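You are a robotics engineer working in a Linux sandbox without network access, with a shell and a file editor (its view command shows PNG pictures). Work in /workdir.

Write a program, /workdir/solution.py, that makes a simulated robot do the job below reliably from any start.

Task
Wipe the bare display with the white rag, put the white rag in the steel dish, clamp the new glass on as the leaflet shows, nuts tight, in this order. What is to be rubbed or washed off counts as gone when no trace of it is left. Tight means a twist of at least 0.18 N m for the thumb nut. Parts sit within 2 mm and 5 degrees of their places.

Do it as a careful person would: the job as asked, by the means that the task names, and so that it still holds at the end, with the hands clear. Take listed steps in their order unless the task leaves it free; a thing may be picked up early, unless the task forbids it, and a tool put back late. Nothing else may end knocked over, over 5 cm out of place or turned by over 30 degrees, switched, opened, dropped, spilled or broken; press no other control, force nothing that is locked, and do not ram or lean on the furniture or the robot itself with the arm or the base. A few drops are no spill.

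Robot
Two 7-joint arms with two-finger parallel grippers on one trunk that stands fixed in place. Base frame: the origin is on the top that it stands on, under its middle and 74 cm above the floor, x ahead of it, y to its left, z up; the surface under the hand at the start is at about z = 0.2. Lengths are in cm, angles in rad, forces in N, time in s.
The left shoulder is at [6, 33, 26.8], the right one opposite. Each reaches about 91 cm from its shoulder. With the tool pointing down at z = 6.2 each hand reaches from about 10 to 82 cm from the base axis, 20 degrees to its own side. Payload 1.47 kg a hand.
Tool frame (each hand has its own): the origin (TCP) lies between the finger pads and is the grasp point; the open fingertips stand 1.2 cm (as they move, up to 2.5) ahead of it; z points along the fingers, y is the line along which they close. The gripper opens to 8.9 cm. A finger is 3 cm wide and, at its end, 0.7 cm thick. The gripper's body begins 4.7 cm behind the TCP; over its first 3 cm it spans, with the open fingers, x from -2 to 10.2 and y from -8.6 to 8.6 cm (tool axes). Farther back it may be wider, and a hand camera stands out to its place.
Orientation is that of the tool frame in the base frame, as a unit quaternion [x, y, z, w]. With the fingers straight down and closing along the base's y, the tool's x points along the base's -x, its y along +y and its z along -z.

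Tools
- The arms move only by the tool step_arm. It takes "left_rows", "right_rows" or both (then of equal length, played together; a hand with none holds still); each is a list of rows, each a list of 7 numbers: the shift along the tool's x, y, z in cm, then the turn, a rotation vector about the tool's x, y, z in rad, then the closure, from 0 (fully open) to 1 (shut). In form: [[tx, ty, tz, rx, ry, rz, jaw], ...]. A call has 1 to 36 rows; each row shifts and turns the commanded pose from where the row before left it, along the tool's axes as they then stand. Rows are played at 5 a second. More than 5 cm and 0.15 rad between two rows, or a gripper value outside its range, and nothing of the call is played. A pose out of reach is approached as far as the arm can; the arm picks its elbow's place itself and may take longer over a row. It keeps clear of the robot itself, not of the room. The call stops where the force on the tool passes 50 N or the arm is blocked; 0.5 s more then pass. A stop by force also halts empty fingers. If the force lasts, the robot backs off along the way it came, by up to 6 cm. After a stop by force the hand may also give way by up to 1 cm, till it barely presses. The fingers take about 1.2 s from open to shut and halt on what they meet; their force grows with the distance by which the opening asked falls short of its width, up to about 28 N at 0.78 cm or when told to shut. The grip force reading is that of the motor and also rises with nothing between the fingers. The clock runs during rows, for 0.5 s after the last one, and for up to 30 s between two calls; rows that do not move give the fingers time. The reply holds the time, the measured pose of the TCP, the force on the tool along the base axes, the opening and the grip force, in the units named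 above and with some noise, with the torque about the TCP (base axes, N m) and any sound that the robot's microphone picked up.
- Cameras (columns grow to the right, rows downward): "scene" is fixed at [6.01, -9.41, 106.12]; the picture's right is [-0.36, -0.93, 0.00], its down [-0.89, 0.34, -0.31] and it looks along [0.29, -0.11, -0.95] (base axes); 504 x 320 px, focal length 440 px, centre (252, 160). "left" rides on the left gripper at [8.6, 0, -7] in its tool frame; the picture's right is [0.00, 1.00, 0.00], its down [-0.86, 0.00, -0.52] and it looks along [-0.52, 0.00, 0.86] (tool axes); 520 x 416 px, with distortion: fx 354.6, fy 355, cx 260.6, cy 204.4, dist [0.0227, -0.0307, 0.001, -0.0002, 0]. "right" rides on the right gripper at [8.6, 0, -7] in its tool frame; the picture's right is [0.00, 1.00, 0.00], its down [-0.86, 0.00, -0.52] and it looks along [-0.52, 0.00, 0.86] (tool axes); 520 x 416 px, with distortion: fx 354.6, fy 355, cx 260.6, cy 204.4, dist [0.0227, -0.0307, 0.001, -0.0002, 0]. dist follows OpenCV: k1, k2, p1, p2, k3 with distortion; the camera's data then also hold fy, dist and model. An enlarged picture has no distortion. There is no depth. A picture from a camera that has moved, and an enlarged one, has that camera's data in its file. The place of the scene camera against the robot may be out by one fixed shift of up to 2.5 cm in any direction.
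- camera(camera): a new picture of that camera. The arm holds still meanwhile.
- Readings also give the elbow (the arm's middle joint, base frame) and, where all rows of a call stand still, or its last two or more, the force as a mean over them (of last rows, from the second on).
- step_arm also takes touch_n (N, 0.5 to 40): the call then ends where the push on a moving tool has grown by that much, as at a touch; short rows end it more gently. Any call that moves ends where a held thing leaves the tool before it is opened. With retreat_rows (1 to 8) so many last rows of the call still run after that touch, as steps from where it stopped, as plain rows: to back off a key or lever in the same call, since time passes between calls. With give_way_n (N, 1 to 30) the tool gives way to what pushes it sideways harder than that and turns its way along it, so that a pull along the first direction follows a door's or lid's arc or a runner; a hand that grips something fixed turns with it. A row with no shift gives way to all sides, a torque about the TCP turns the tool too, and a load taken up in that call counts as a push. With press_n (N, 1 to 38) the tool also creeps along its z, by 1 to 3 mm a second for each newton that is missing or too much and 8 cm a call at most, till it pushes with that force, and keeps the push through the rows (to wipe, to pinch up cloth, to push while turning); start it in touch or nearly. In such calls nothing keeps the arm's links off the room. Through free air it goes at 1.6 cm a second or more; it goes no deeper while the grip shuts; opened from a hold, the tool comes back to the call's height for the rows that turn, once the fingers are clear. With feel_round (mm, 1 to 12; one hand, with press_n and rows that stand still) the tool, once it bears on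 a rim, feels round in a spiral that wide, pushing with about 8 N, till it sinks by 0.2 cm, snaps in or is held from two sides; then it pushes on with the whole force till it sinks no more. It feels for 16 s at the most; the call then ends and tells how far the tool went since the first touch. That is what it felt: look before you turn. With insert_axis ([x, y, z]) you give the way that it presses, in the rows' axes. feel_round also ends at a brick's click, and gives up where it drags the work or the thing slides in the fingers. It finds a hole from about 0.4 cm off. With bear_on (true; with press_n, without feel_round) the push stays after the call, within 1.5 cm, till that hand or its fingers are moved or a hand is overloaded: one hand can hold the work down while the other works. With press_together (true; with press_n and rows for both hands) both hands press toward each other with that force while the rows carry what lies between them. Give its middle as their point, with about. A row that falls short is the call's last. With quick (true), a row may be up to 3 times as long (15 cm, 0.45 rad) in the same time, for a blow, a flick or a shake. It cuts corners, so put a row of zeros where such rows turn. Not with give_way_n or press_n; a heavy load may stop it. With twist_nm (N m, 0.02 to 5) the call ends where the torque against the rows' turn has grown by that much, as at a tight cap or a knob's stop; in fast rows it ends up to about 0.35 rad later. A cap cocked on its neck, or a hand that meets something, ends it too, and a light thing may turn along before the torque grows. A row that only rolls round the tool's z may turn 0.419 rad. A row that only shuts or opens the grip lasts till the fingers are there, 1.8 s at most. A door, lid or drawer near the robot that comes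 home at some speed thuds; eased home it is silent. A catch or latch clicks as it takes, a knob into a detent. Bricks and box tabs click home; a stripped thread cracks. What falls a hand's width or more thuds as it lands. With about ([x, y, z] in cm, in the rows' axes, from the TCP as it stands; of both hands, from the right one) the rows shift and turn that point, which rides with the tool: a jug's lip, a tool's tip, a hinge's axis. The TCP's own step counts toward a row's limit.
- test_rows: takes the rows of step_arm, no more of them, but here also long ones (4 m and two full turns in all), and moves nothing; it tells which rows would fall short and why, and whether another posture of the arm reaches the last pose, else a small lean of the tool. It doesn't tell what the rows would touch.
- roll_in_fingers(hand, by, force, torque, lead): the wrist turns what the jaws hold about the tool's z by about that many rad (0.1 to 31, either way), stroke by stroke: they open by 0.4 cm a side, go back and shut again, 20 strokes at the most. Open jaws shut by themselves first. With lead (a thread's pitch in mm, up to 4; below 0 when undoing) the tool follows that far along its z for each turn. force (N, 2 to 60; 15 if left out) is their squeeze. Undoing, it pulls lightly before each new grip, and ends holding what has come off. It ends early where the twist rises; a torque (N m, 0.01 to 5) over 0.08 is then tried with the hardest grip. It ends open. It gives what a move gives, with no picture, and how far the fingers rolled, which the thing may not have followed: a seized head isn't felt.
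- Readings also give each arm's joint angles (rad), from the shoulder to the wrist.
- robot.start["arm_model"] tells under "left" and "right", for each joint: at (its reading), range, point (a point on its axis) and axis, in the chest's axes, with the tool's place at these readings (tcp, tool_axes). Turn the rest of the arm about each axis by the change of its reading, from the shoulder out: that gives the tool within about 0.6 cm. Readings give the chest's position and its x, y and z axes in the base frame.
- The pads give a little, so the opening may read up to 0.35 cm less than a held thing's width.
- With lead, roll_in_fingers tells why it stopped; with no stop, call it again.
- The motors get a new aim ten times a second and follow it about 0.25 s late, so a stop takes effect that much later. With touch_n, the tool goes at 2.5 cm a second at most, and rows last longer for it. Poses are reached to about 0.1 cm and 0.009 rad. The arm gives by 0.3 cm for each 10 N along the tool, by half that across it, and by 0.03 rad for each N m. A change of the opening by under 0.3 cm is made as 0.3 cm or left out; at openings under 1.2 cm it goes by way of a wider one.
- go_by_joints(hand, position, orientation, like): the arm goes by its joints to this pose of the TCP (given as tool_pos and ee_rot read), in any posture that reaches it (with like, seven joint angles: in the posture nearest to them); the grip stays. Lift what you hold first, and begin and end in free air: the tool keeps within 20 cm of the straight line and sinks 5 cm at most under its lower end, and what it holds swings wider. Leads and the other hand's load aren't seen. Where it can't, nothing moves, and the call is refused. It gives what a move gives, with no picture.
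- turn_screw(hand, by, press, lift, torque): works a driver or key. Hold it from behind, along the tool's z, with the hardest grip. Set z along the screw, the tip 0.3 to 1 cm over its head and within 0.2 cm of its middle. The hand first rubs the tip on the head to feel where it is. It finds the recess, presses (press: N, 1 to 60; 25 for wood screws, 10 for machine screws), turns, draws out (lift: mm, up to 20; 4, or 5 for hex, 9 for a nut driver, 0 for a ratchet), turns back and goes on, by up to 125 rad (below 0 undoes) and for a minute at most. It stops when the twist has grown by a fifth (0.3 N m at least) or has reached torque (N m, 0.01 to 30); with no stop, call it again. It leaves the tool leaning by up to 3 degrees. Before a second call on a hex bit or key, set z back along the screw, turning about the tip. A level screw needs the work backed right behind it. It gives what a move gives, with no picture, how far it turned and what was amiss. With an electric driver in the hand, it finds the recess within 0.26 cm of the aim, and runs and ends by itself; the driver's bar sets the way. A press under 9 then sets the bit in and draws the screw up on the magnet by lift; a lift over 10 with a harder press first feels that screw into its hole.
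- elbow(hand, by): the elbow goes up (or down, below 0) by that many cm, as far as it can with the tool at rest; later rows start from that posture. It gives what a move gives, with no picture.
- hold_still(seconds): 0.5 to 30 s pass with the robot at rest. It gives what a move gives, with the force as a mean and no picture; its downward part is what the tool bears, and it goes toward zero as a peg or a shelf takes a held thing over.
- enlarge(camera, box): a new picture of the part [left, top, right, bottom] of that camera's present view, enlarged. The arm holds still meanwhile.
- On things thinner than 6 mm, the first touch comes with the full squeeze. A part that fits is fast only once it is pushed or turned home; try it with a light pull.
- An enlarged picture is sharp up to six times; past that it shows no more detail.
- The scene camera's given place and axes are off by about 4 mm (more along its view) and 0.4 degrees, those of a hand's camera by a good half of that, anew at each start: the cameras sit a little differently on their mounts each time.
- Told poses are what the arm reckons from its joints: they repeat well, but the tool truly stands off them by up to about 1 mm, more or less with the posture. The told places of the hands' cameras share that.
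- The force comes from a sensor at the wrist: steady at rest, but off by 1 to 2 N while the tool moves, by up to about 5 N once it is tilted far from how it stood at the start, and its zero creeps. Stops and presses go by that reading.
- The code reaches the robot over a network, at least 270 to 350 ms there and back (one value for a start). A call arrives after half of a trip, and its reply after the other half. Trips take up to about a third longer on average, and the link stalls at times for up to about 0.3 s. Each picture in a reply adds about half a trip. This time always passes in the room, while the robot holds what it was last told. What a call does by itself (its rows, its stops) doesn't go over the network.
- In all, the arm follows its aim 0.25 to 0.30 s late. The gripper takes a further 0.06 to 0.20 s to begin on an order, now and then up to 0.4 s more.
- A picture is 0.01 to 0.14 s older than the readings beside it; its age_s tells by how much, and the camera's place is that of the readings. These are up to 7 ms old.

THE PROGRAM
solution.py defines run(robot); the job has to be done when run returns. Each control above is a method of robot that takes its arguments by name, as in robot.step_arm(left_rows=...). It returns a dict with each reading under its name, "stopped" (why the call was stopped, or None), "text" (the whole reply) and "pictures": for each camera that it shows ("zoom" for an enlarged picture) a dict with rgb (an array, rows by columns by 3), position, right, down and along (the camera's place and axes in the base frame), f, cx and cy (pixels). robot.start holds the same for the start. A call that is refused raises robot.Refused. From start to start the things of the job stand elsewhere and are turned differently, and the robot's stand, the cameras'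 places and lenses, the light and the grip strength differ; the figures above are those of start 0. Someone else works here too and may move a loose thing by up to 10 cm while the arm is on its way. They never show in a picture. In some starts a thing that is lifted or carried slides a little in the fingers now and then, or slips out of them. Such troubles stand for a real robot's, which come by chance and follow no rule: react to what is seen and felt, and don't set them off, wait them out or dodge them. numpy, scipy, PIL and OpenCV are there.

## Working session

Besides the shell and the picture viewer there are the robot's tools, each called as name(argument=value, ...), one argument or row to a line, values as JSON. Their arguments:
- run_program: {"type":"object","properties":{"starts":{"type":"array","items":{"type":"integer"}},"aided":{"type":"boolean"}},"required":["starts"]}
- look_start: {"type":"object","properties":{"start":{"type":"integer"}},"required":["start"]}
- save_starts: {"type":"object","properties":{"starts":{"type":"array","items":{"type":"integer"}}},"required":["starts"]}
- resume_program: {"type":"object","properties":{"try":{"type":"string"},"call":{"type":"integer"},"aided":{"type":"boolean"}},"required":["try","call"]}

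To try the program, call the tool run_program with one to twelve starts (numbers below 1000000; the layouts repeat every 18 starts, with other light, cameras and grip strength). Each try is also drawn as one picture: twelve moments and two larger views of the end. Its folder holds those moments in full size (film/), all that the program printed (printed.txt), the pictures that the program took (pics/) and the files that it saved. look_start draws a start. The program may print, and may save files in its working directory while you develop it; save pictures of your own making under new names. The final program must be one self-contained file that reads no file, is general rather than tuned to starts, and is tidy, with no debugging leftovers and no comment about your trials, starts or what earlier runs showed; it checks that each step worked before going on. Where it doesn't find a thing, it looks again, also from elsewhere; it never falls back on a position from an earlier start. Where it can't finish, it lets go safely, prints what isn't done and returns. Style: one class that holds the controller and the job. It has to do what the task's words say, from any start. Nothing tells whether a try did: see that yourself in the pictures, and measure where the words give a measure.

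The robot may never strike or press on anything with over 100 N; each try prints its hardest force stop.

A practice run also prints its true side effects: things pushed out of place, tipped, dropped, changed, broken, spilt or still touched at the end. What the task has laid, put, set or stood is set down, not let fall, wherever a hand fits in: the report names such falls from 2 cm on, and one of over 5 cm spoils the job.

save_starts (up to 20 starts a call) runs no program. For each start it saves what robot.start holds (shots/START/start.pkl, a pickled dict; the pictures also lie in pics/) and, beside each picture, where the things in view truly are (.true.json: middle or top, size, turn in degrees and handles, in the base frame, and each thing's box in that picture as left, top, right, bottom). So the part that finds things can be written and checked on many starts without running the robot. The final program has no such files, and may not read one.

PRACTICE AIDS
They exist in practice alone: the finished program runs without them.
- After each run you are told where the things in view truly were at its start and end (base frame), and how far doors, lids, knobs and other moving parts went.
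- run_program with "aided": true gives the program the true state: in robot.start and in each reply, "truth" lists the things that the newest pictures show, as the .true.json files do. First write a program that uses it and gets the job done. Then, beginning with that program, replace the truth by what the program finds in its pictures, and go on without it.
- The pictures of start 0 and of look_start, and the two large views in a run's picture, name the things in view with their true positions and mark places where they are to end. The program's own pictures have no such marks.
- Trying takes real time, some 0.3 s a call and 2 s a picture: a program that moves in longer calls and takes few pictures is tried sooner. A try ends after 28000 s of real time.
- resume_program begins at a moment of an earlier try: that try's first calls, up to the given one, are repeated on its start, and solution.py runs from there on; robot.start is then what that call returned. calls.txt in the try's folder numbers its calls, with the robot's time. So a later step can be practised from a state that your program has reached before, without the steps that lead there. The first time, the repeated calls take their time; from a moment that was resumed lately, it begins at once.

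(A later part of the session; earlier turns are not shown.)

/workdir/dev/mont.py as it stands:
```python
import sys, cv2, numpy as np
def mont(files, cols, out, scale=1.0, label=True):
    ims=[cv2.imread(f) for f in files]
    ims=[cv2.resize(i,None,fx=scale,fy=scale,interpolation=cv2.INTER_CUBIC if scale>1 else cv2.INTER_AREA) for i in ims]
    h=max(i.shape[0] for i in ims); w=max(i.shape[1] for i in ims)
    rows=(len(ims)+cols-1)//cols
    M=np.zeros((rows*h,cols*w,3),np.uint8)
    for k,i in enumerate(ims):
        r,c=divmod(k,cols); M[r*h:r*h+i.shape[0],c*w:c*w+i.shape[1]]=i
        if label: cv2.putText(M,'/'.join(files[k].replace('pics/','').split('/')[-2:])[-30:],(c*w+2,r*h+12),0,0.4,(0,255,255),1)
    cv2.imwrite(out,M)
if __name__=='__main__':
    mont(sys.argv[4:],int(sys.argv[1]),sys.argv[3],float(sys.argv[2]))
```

View /workdir/dev/m.png

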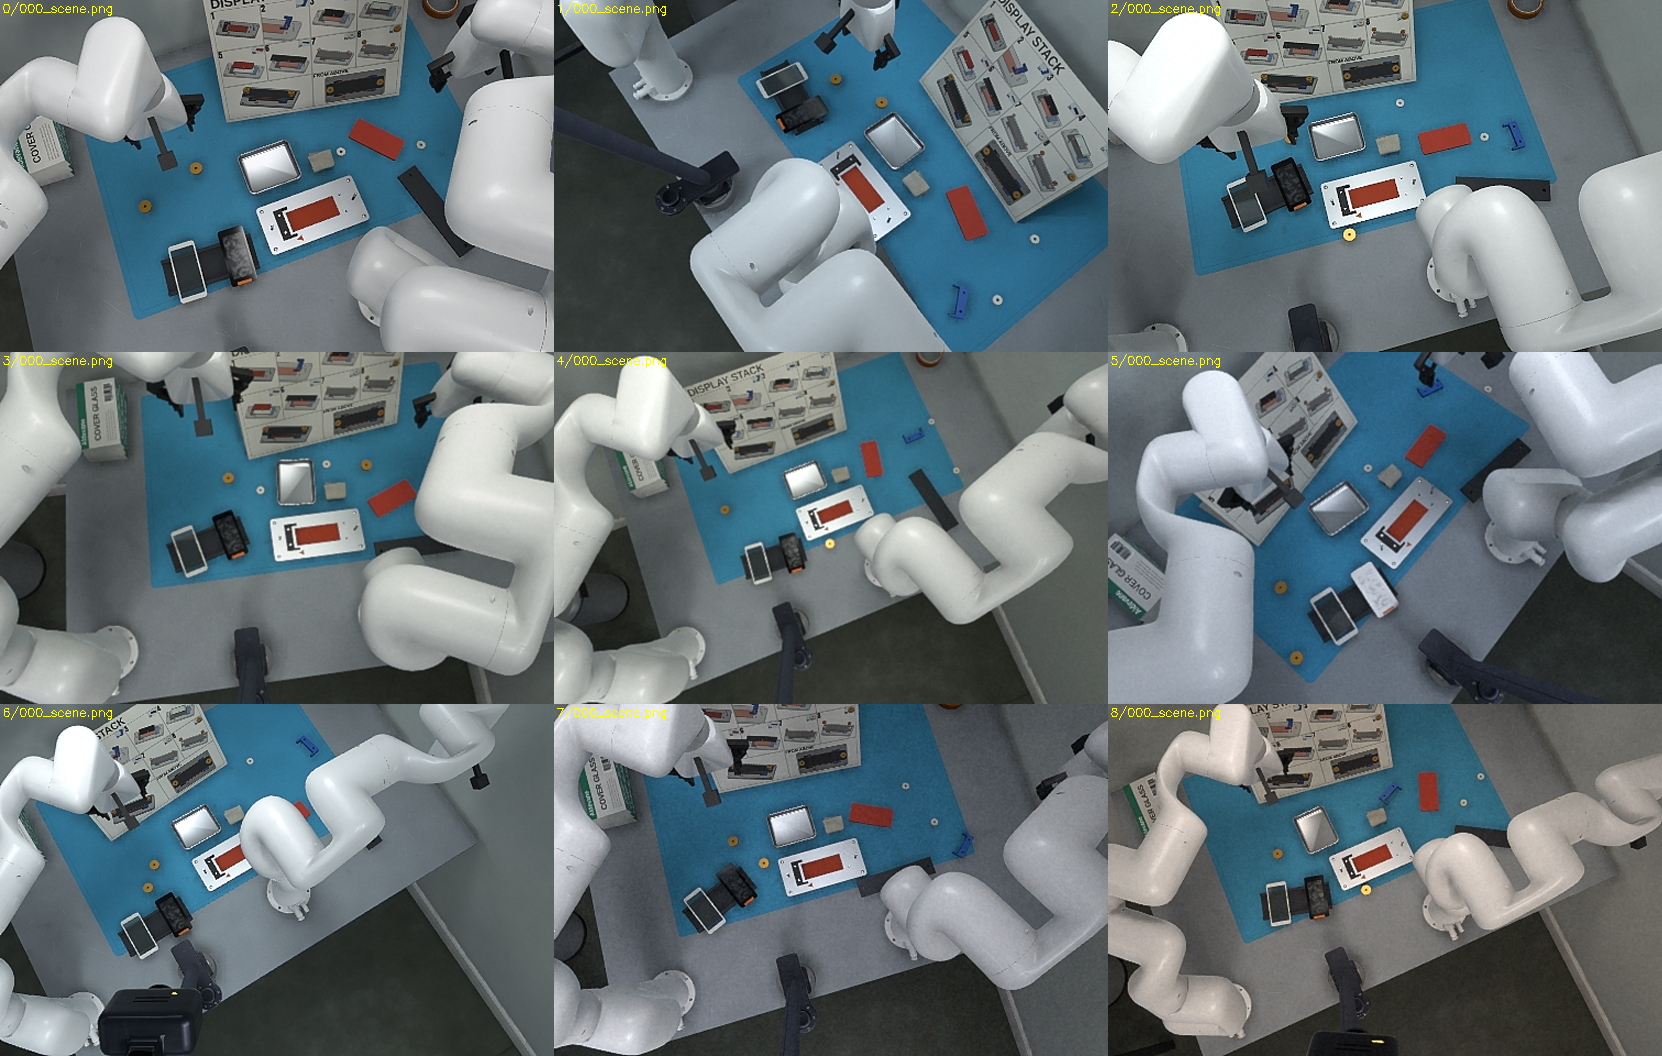

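View /workdir/dev/m2.png

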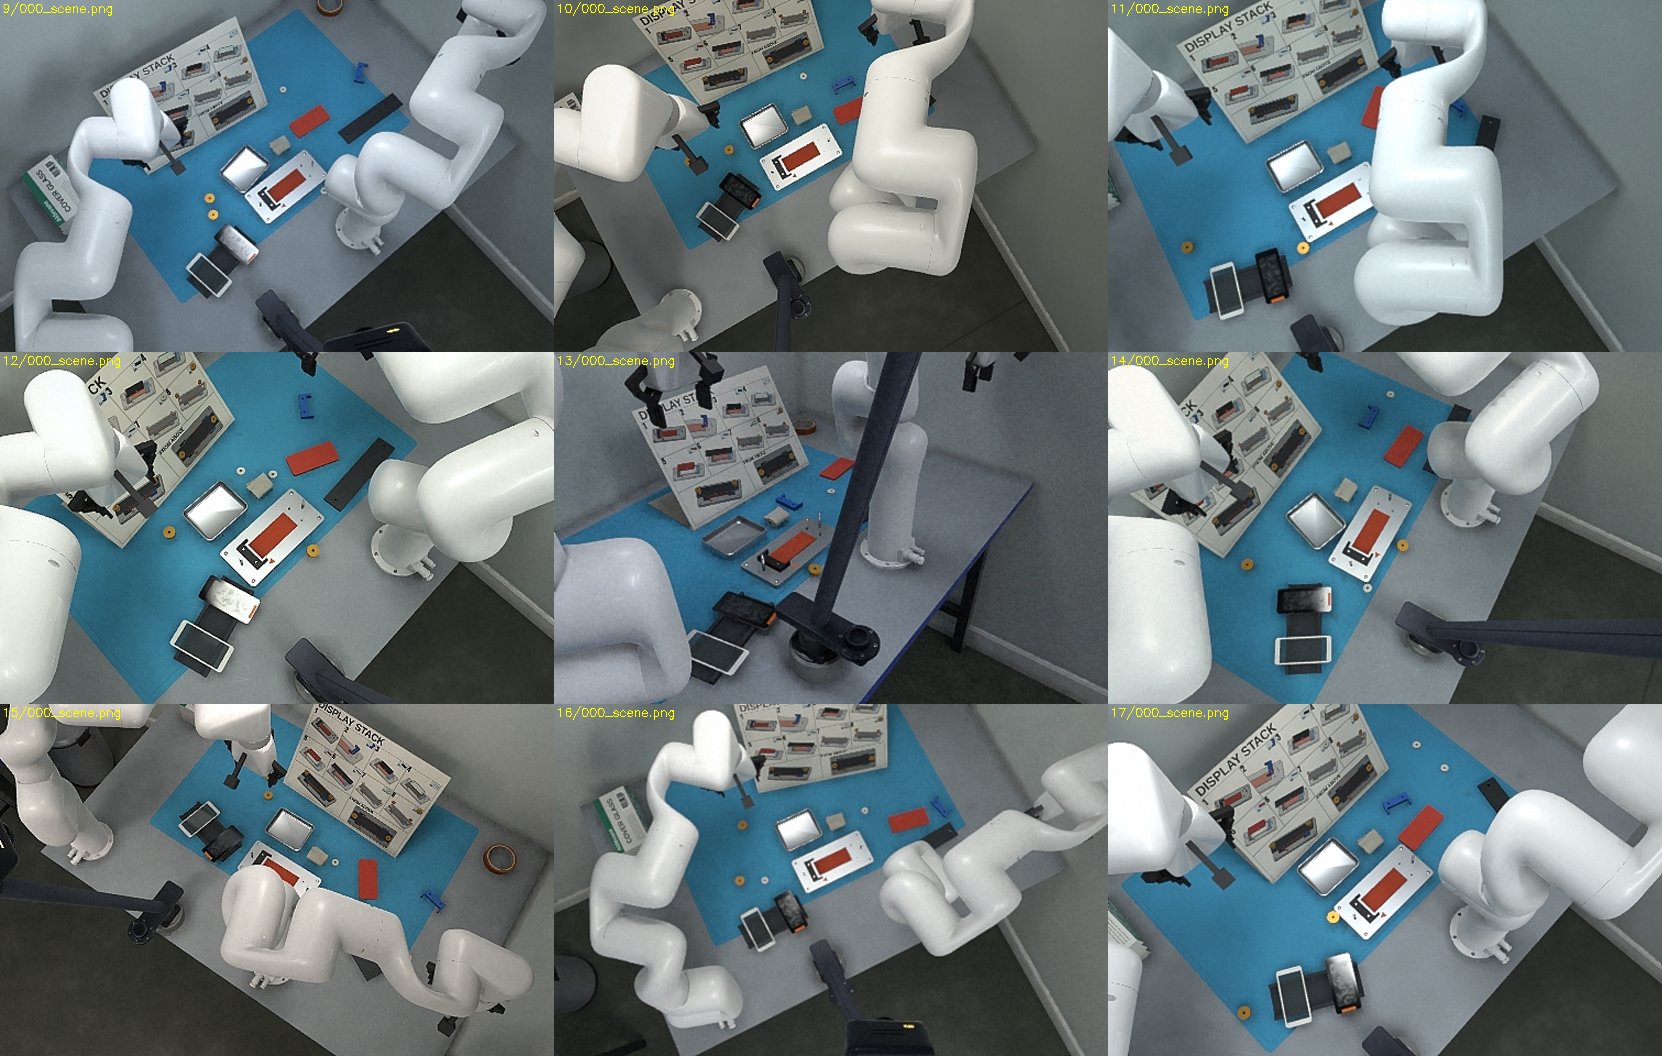

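```bash
cd /workdir; cat > dev/base.py <<'EOF'
import numpy as np, cv2, pickle, os, time
from scipy.spatial.transform import Rotation as Rot
np.set_printoptions(precision=3,suppress=True,linewidth=200)
def down(yaw,pitch=0,roll=0):
    return Rot.from_euler('z',yaw,degrees=True).as_matrix()@np.diag([-1.,1,-1])@Rot.from_euler('y',pitch,degrees=True).as_matrix()@Rot.from_euler('x',roll,degrees=True).as_matrix()
def tip(w): return 1.2+np.sqrt(5.5**2-(3.5465-(8.89-w)/2)**2)-4.204
class B:
    def __init__(s,robot):
        s.r=robot; s.last=dict(robot.start); s.jaw={'left':0.,'right':0.}; s.n=0
    def pose(s,h):
        return np.array(s.last[h+'_tool_pos'],float),Rot.from_quat(s.last[h+'_ee_rot']).as_matrix()
    def call(s,name,**k):
        r=getattr(s.r,name)(**k)
        s.last.update(r); s.rep=r
        return r
    def rows(s,h,p,R,jaw=None,step=4.,ang=0.14,frm=None):
        p0,R0=frm or s.pose(h); p=np.array(p,float)
        jaw=s.jaw[h] if jaw is None else jaw
        rv=Rot.from_matrix(R0.T@R).as_rotvec()
        n=int(max(1,np.ceil(np.linalg.norm(p-p0)/step),np.ceil(np.linalg.norm(rv)/ang)))
        out=[]
        for i in range(n):
            Ri=R0@Rot.from_rotvec(rv*i/n).as_matrix()
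            out.append([float(x) for x in list(Ri.T@(p-p0)/n)+list(rv/n)+[jaw]])
        return out
    def go(s,h,p,R,jaw=None,step=4.,ang=0.14,**k):
        rows=s.rows(h,p,R,jaw,step,ang)
        if jaw is not None: s.jaw[h]=jaw
        for i in range(0,len(rows),36):
            r=s.call('step_arm',**{h+'_rows':rows[i:i+36]},**k)
            if r['stopped']: print('STOP',r['stopped']); break
        pp,RR=s.pose(h)
        print('go',h,np.array(p,float),'err',pp-p,np.degrees(Rot.from_matrix(RR@R.T).as_rotvec()),'F',r[h+'_wrist_force'],'w',r[h+'_width'],'t',r['time'],'q',r[h+'_joint angles'])
        return r
    def snap(s,h,tag,box=None):
        r=s.r.camera(camera=h) if box is None else s.r.enlarge(camera=h,box=box)
        pic=dict(r['pictures'][h if box is None else 'zoom'])
        pic['tool']=s.pose(h) if h!='scene' else None
        pic['truth']=r.get('truth')
        pickle.dump(pic,open(f'v_{tag}.pkl','wb'))
        return pic
EOF
cat > solution.py <<'EOF'
import sys; sys.path.insert(0,'/workdir/dev')
from base import *
def run(robot):
    b=B(robot); print(os.getcwd(), [a for a in dir(robot) if not a.startswith('_')])
    t=time.time()
    r=b.go('left',[30,35,30],down(0)); print(r.keys(), list(r['pictures']), r['text'], time.time()-t)
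    t=time.time()
    r=b.go('right',[36,-26,25],down(0)); print(time.time()-t)
    r=b.r.camera(camera='right'); print(r.keys(), r['text'], {k:v for k,v in r['pictures']['right'].items() if k!='rgb'},time.time()-t)
    for p,y in (([19.7,-34.1,3],-88),([19.7,-34.1,3],92),([17.2,-48.2,3],-100),([17.2,-48.2,3],80),([28,-26,4],-90),([28,-26,4],90),([28,-26,4],0),([28,-26,4],170),([23,-26,4],-90),([23,-35,6],0),([14.7,-17.3,3],0),([15.4,-61.6,3],3)):
        rows=b.rows('right',[p[0],p[1],20],down(y),jaw=0.25,step=100,ang=10)+b.rows('right',p,down(y),jaw=0.25,frm=(np.array([p[0],p[1],20.]),down(y)))
        r=robot.test_rows(right_rows=rows); print(p,y,r)
    k=0
    for p,y in (([36,-26,14],0),([28,-34,14],-90),([28,-18,14],90),([32,-33,6],0),([32,-19,6],0),([28,-22,6],-90),([28,-34,7],-90),([28,-30,7],90),([28,-18,7],90)):
        b.go('right',p,down(y)); b.snap('right',f'jig{k}'); k+=1
EOF
```

```text
(no output)
```

run_program(
  starts=[0],
  aided=true,
)

```text
start 0: the program ran to its end; ended at 34 s after 33 calls; force stops 0; side effects: none; picture: runs/003_start0/film.png
truly, at the start (base frame, cm): white rag middle [38.9, -31.4, 1.5], its own corners [[40.5, -28.7, 2.2], [41.4, -29.4, 1.6], [41.2, -29.4, 1.0], [39.9, -29.1, 0.5]], 31% lying open; bare display middle [25.2, -6.4, 1.5], turned -3.0 degrees; dish top [41.5, -19.8, 0.6], turned -90.0 degrees; end guide middle [29.3, -68.9, 0.7], turned 98.0 degrees; cover glass middle [25.8, 4.6, 1.4], turned -3.0 degrees; silicone pad middle [39.5, -45.8, 0.6], turned 40.0 degrees; pressure plate middle [19.2, -51.3, 0.6], turned 13.0 degrees; nylon washer middle [39.6, -36.8, 0.5], turned -12.0 degrees; nylon washer middle [34.6, -54.9, 0.5], turned 113.0 degrees; thumb nut middle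 [47.2, -4.2, 0.9], turned 62.0 degrees; thumb nut middle [42.7, 9.1, 0.9], turned -75.0 degrees; steel dish middle [41.5, -19.8, 1.3], turned -90.0 degrees; glass rest middle [25.6, -0.4, 0.8], turned -93.0 degrees; leaflet middle [61.4, -36.8, 13.5], turned -101.0 degrees; stock carton middle [65.1, 26.4, 7.5], turned 3.0 degrees; stock carton middle [65.3, 26.7, 4.5], turned 0.0 degrees
truly, at the end (base frame, cm): white rag middle [38.9, -31.4, 1.5], its own corners [[40.5, -28.7, 2.2], [41.4, -29.4, 1.6], [41.2, -29.4, 1.0], [39.9, -29.1, 0.5]], 31% lying open; bare display middle [25.2, -6.4, 1.5], turned -3.0 degrees; dish top [41.5, -19.8, 0.6], turned -90.0 degrees; end guide middle [29.3, -68.9, 0.7], turned 98.0 degrees; cover glass middle [25.8, 4.6, 1.4], turned -3.0 degrees; silicone pad middle [39.5, -45.8, 0.6], turned 40.0 degrees; pressure plate middle [19.2, -51.3, 0.6], turned 13.0 degrees; nylon washer middle [39.6, -36.8, 0.5], turned -12.0 degrees; nylon washer middle [34.6, -54.9, 0.5], turned 113.0 degrees; thumb nut middle [47.2, -4.2, 0.9], turned 62.0 degrees; thumb nut middle [42.7, 9.1, 0.9], turned -75.0 degrees; steel dish middle [41.5, -19.8, 1.3], turned -90.0 degrees; glass rest middle [25.6, -0.4, 0.8], turned -93.0 degrees; leaflet middle [61.4, -36.8, 13.5], turned -101.0 degrees; stock carton middle [65.1, 26.4, 7.5], turned 3.0 degrees; stock carton middle [65.3, 26.7, 4.5], turned 0.0 degrees
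 0.7]}, {'name': 'nylon washer', 'centre': [34.6, -54.9, 0.5], 'size': [2.0, 2.0, 0.5], 'yaw': 113.0, 'tilt': 0, 'foot_top_z': [0.2, 0.7]}, {'name': 'thumb nut', 'centre': [47.2, -4.2, 0.9], 'size': [2.8, 2.8, 1.4], 'yaw': 62.0, 'tilt': 0, 'foot_top_z': [0.2, 1.6]}, {'name': 'thumb nut', 'centre': [42.7, 9.1, 0.9], 'size': [2.8, 2.8, 1.4], 'yaw': -75.0, 'tilt': 0, 'foot_top_z': [0.2, 1.6]}, {'name': 'steel dish', 'centre': [41.5, -19.8, 1.3], 'size': [12.5, 10.0, 2.2], 'yaw': -90.0, 'tilt': 0, 'foot_top_z': [0.2, 2.4]}, {'name': 'leaflet', 'centre': [61.4, -36.8, 13.5], 'size': [42.0, 19.3, 26.5], 'yaw': -101.0, 'tilt': 0, 'foot_top_z': [0.2, 26.7]}, {'name': 'glass rest', 'centre': [25.6, -0.4, 0.8], 'size': [20.0, 7.8, 1.1], 'yaw': -93.0, 'tilt': 0, 'foot_top_z': [0.2, 1.3]}, {'name': 'stock carton', 'centre': [65.1, 26.4, 7.5], 'size': [19.0, 10.0, 3.0], 'yaw': 3.0, 'tilt': 0, 'foot_top_z': [6.0, 9.0]}, {'name': 'stock carton', 'centre': [65.3, 26.7, 4.5], 'size': [19.0, 10.0, 3.0], 'yaw': 0.0, 'tilt': 0, 'foot_top_z': [3.0, 6.0]}], 'pictures': {}}
go right [ 36. -26.  14.] err [-0.05 -0.06  0.11] [0.    0.229 0.   ] F [0.1, 0.2, -0.5] w 8.88 t 11.7 q [-0.658, -0.661, 0.88, 2.693, 0.597, 1.0, 2.892]
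go right [ 28. -34.  14.] err [5.2 5.1 0. ] [-0.169 -0.169 58.062] F [0.2, 0.2, -0.3] w 8.88 t 14.0 q [-0.986, -1.162, 1.056, 2.745, 0.953, 1.374, 3.063]
go right [ 28. -18.  14.] err [-0.03  0.09  0.  ] [0.    0.    0.081] F [-0.2, 0.3, -0.1] w 8.88 t 18.5 q [-0.337, -0.969, 0.922, 2.794, 0.782, 1.199, 1.527]
go right [ 32. -33.   6.] err [ 0.01 -0.02 -0.11] [ 0.344  0.    -0.115] F [0.2, -0.2, 0.0] w 8.88 t 22.4 q [-0.958, -0.707, 1.154, 2.906, 0.946, 0.829, 2.477]
go right [ 32. -19.   6.] err [0.06 0.   0.04] [ 0.    -0.115  0.   ] F [-0.2, 0.1, -0.6] w 8.88 t 25.4 q [-0.703, -0.763, 1.344, 2.775, 1.031, 0.901, 2.899]
go right [ 28. -22.   6.] err [ 3.01  2.26 -0.05] [-0.086  0.086 67.627] F [0.1, 0.3, -0.1] w 8.88 t 27.7 q [-0.843, -1.587, 1.417, 2.765, 1.431, 1.642, 3.061]
go right [ 28. -34.   7.] err [ 3.01 14.23 -1.04] [-0.086  0.086 67.627] F [0.0, 0.3, -0.4] w 8.88 t 30.1 q [-0.848, -1.611, 1.417, 2.765, 1.44, 1.665, 3.058]
go right [ 28. -30.   7.] err [ 2.66  9.41 -0.94] [  -0.093    0.093 -101.934] F [0.2, 0.3, 0.0] w 8.88 t 31.9 q [-0.843, -1.588, 1.408, 2.787, 1.424, 1.646, 2.859]
go right [ 28. -18.   7.] err [ 2.6  -2.53 -0.84] [ -0.184   0.    -97.91 ] F [-0.1, 0.4, -0.2] w 8.88 t 33.5 q [-0.845, -1.634, 1.405, 2.786, 1.435, 1.688, 2.787]
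```

```bash
cd /workdir; python3 - <<'EOF'
import re
t=open('runs/003_start0/printed.txt').read()
t=re.sub(r"'truth': \[.*\]\}\], ","",t)
print(t[:9000])
EOF
ls runs/003_start0 runs/003_start0/pics; cat runs/003_start0/calls.txt
```

```text
/workdir/runs/003_start0 ['Refused', 'start']
go left [30. 35. 30.] err [-0.06  0.06  0.  ] [-0.115  0.     0.   ] F [0.1, 0.0, 0.2] w 8.88 t 3.0 q [0.4, -0.902, -0.314, 2.501, -0.243, 1.52, -2.927]
dict_keys(['stopped', 'text', 'time', 'left_tool_pos', 'left_ee_rot', 'left_wrist_force', 'left_wrist_torque', 'left_width', 'left_grasp_force', 'left_joint angles', 'left_elbow', 'right_tool_pos', 'right_ee_rot', 'right_wrist_force', 'right_wrist_torque', 'right_width', 'right_grasp_force', 'right_joint angles', 'right_elbow', "left joints allow a turn about the tool's z of", 'chest position', 'chest axes', 'truth', 'pictures']) [] time: 3.0
left_tool_pos: [29.94, 35.06, 30.0]
left_ee_rot: [0.0, 1.0, -0.001, 0.0]
left_wrist_force: [0.1, 0.0, 0.2]
left_wrist_torque: [0.0, 0.01, 0.0]
left_width: 8.88
left_grasp_force: 0.1
left_joint angles: [0.4, -0.902, -0.314, 2.501, -0.243, 1.52, -2.927]
left_elbow: [-11.7, 42.21, 48.89]
right_tool_pos: [35.66, -53.24, 32.25]
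right_ee_rot: [0.0, 1.0, 0.0, 0.0]
right_wrist_force: [0.2, 0.1, -0.2]
right_wrist_torque: [0.0, 0.03, -0.01]
right_width: 8.88
right_grasp_force: 0.2
right_joint angles: [-0.956, -0.428, 0.286, 2.166, 0.12, 1.389, 2.426]
right_elbow: [2.81, -25.89, 55.51]
left joints allow a turn about the tool's z of: [1.571, -6.283]
chest position: [0.0, 0.0, 26.8]
chest axes: [[1.0, 0.0001, 0.0], [-0.0001, 1.0, 0.0], [0.0, 0.0, 1.0]] 2.439704656600952
go right [ 36. -26.  25.] err [-0.02  0.1  -0.04] [-0.115  0.     0.   ] F [0.2, -0.1, -0.1] w 8.88 t 5.7 q [-0.651, -0.787, 0.693, 2.475, 0.48, 1.353, 2.906]
2.43428373336792
dict_keys(['stopped', 'text', 'taken', 'truth', 'pictures']) taken {'position': array([ 27.32, -25.99,  31.97]), 'right': array([0.   , 1.   , 0.002]), 'down': array([ 0.857, -0.001,  0.515]), 'along': array([ 0.515,  0.001, -0.857]), 'f': 354.6, 'cx': 260.6, 'cy': 204.4, 'fy': 355.0, 'dist': array([ 0.023, -0.031,  0.001, -0.   ,  0.   ]), 'model': 'radial', 'age_s': 0.036} 4.0280046463012695
[19.7, -34.1, 3] -88 {'stopped': None, 'text': "right hand would fall short: row 1, 2, 3, 4, 5, 6 (row 1: the arm would meet the robot's body; short by 7.7 cm and 0.628 rad; no clear posture reaches the last pose from here; it does with the tool turned by [-0.017, 0.524, 0.0] rad about the base axes)", 'right hand would fall short': "row 1, 2, 3, 4, 5, 6 (row 1: the arm would meet the robot's body; short by 7.7 cm and 0.628 rad; no clear posture reaches the last pose from here; it does with the tool turned by [-0.017, 0.524, 0.0] rad about the base axes)", 'pictures': {}}
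[19.7, -34.1, 3] 92 {'stopped': None, 'text': "right hand would fall short: row 1, 2, 3, 4, 5, 6 (row 1: the arm would meet the robot's body; short by 1.7 cm and 0.14 rad; no clear posture reaches the last pose from here; it does with the tool turned by [-0.017, 0.524, 0.0] rad about the base axes)", 'right hand would fall short': "row 1, 2, 3, 4, 5, 6 (row 1: the arm would meet the robot's body; short by 1.7 cm and 0.14 rad; no clear posture reaches the last pose from here; it does with the tool turned by [-0.017, 0.524, 0.0] rad about the base axes)", 'pictures': {}}
[17.2, -48.2, 3] -100 {'stopped': None, 'text': "right hand would fall short: row 1, 2, 3, 4, 5, 6 (row 1: the arm would meet the robot's body; short by 14.0 cm and 0.838 rad; another posture of the arm reaches the last pose)", 'right hand would fall short': "row 1, 2, 3, 4, 5, 6 (row 1: the arm would meet the robot's body; short by 14.0 cm and 0.838 rad; another posture of the arm reaches the last pose)", 'pictures': {}}
[17.2, -48.2, 3] 80 {'stopped': None, 'text': "right hand would fall short: row 6 (row 6: the arm would meet the robot's body; short by 1.8 cm and 0.0 rad; another posture of the arm reaches the last pose)", 'right hand would fall short': "row 6 (row 6: the arm would meet the robot's body; short by 1.8 cm and 0.0 rad; another posture of the arm reaches the last pose)", 'pictures': {}}
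[28, -26, 4] -90 {'stopped': None, 'text': 'right hand would fall short: row 1, 2, 3, 4, 5 (row 1: joint 2, 7 at its end (1 is at the shoulder); short by 3.3 cm and 0.559 rad; another posture of the arm reaches the last pose)', 'right hand would fall short': 'row 1, 2, 3, 4, 5 (row 1: joint 2, 7 at its end (1 is at the shoulder); short by 3.3 cm and 0.559 rad; another posture of the arm reaches the last pose)', 'pictures': {}}
[28, -26, 4] 90 {'stopped': None, 'text': 'every row is in reach', 'every row is in reach': '', 'pictures': {}}
[28, -26, 4] 0 {'stopped': None, 'text': "right hand would fall short: row 5 (row 5: the arm would meet the robot's body; short by 2.9 cm and 0.0 rad; another posture of the arm reaches the last pose)", 'right hand would fall short': "row 5 (row 5: the arm would meet the robot's body; short by 2.9 cm and 0.0 rad; another posture of the arm reaches the last pose)", 'pictures': {}}
[28, -26, 4] 170 {'stopped': None, 'text': 'every row is in reach', 'every row is in reach': '', 'pictures': {}}
[23, -26, 4] -90 {'stopped': None, 'text': 'right hand would fall short: row 1, 2, 3, 4, 5 (row 1: joint 2, 7 at its end (1 is at the shoulder); short by 5.0 cm and 0.576 rad; another posture of the arm reaches the last pose)', 'right hand would fall short': 'row 1, 2, 3, 4, 5 (row 1: joint 2, 7 at its end (1 is at the shoulder); short by 5.0 cm and 0.576 rad; another posture of the arm reaches the last pose)', 'pictures': {}}
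[23, -35, 6] 0 {'stopped': None, 'text': "right hand would fall short: row 1, 3, 4, 5 (row 1: the arm would meet the robot's body; short by 0.9 cm and 0.0 rad; no clear posture reaches the last pose from here; it does with the tool turned by [-0.192, 0.192, 0.0] rad about the base axes)", 'right hand would fall short': "row 1, 3, 4, 5 (row 1: the arm would meet the robot's body; short by 0.9 cm and 0.0 rad; no clear posture reaches the last pose from here; it does with the tool turned by [-0.192, 0.192, 0.0] rad about the base axes)", 'pictures': {}}
[14.7, -17.3, 3] 0 {'stopped': None, 'text': "right hand would fall short: row 1, 2, 3, 4, 5, 6 (row 1: the arm would meet the robot's body; short by 9.4 cm and 0.0 rad; another posture of the arm reaches the last pose)", 'right hand would fall short': "row 1, 2, 3, 4, 5, 6 (row 1: the arm would meet the robot's body; short by 9.4 cm and 0.0 rad; another posture of the arm reaches the last pose)", 'pictures': {}}
[15.4, -61.6, 3] 3 {'stopped': None, 'text': 'every row is in reach', 'every row is in reach': '', 'pictures': {}}
go right [ 36. -26.  14.] err [-0.05 -0.06  0.11] [0.    0.229 0.   ] F [0.1, 0.2, -0.5] w 8.88 t 11.7 q [-0.658, -0.661, 0.88, 2.693, 0.597, 1.0, 2.892]
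go right [ 28. -34.  14.] err [5.2 5.1 0. ] [-0.169 -0.169 58.062] F [0.2, 0.2, -0.3] w 8.88 t 14.0 q [-0.986, -1.162, 1.056, 2.745, 0.953, 1.374, 3.063]
go right [ 28. -18.  14.] err [-0.03  0.09  0.  ] [0.    0.    0.081] F [-0.2, 0.3, -0.1] w 8.88 t 18.5 q [-0.337, -0.969, 0.922, 2.794, 0.782, 1.199, 1.527]
go right [ 32. -33.   6.] err [ 0.01 -0.02 -0.11] [ 0.344  0.    -0.115] F [0.2, -0.2, 0.0] w 8.88 t 22.4 q [-0.958, -0.707, 1.154, 2.906, 0.946, 0.829, 2.477]
go right [ 32. -19.   6.] err [0.06 0.   0.04] [ 0.    -0.115  0.   ] F [-0.2, 0.1, -0.6] w 8.88 t 25.4 q [-0.703, -0.763, 1.344, 2.775, 1.031, 0.901, 2.899]
go right [ 28. -22.   6.] err [ 3.01  2.26 -0.05] [-0.086  0.086 67.627] F [0.1, 0.3, -0.1] w 8.88 t 27.7 q [-0.843, -1.587, 1.417, 2.765, 1.431, 1.642, 3.061]
go right [ 28. -34.   7.] err [ 3.01 14.23 -1.04] [-0.086  0.086 67.627] F [0.0, 0.3, -0.4] w 8.88 t 30.1 q [-0.848, -1.611, 1.417, 2.765, 1.44, 1.665, 3.058]
go right [ 28. -30.   7.] err [ 2.66  9.41 -0.94] [  -0.093    0.093 -101.934] F [0.2, 0.3, 0.0] w 8.88 t 31.9 q [-0.843, -1.588, 1.408, 2.787, 1.424, 1.646, 2.859]
go right [ 28. -18.   7.] err [ 2.6  -2.53 -0.84] [ -0.184   0.    -97.91 ] F [-0.1, 0.4, -0.2] w 8.88 t 33.5 q [-0.845, -1.634, 1.405, 2.786, 1.435, 1.688, 2.787]

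runs/003_start0:
calls.txt
film
film.png
pics
printed.txt
solution.py
v_jig0.pkl
v_jig1.pkl
v_jig2.pkl
v_jig3.pkl
v_jig4.pkl
v_jig5.pkl
v_jig6.pkl
v_jig7.pkl
v_jig8.pkl

runs/003_start0/pics:
000_left.json
000_left.png
000_right.json
000_right.png
000_scene.json
000_scene.png
004_right.json
004_right.png
019_right.json
019_right.png
021_right.json
021_right.png
024_right.json
024_right.png
026_right.json
026_right.png
029_right.json
029_right.png
031_right.json
031_right.png
033_right.json
033_right.png
036_right.json
036_right.png
038_right.json
038_right.png
1 3.0 s step_arm
2 5.7 s step_arm
3 6.0 s camera
4 6.5 s test_rows
5 6.8 s test_rows
6 7.1 s test_rows
7 7.5 s test_rows
8 7.8 s test_rows
9 8.1 s test_rows
10 8.5 s test_rows
11 8.8 s test_rows
12 9.2 s test_rows
13 9.6 s test_rows
14 9.9 s test_rows
15 10.2 s test_rows
16 11.7 s step_arm
17 12.0 s camera
18 14.0 s step_arm
19 14.3 s camera
20 18.5 s step_arm
21 19.0 s camera
22 22.4 s step_arm
23 22.7 s camera
24 25.4 s step_arm
25 25.7 s camera
26 27.7 s step_arm
27 28.1 s camera
28 30.1 s step_arm
29 30.5 s camera
30 31.9 s step_arm
31 32.3 s camera
32 33.5 s step_arm
33 33.8 s camera
```

View /workdir/runs/003_start0/film.png

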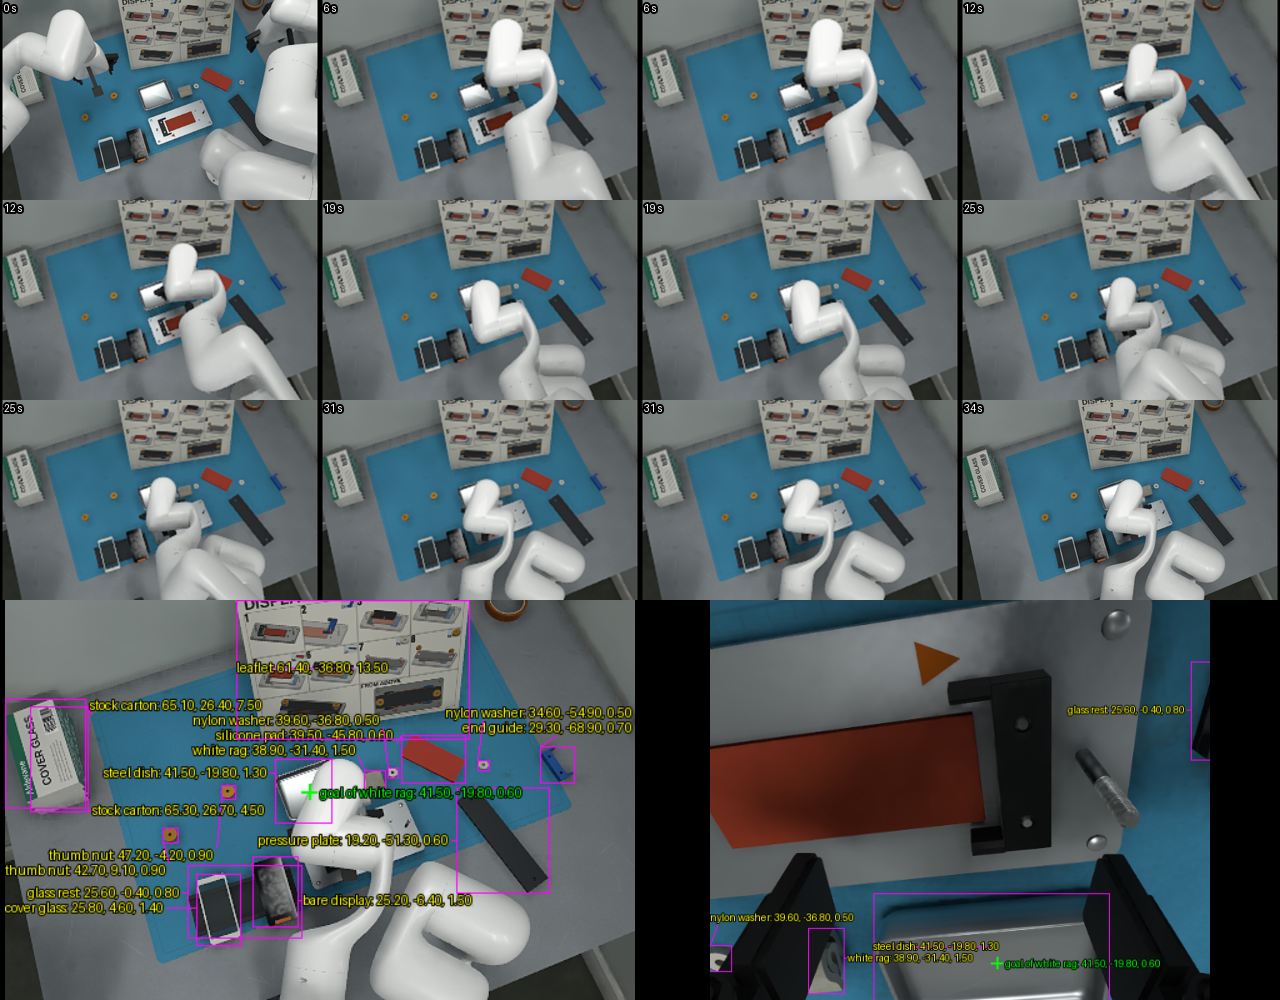

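```bash
cd /workdir; python3 dev/mont.py 3 1.05 dev/m.png runs/003_start0/pics/0{04,19,21,24,26,29}_right.png
```

```text
(no output)
```

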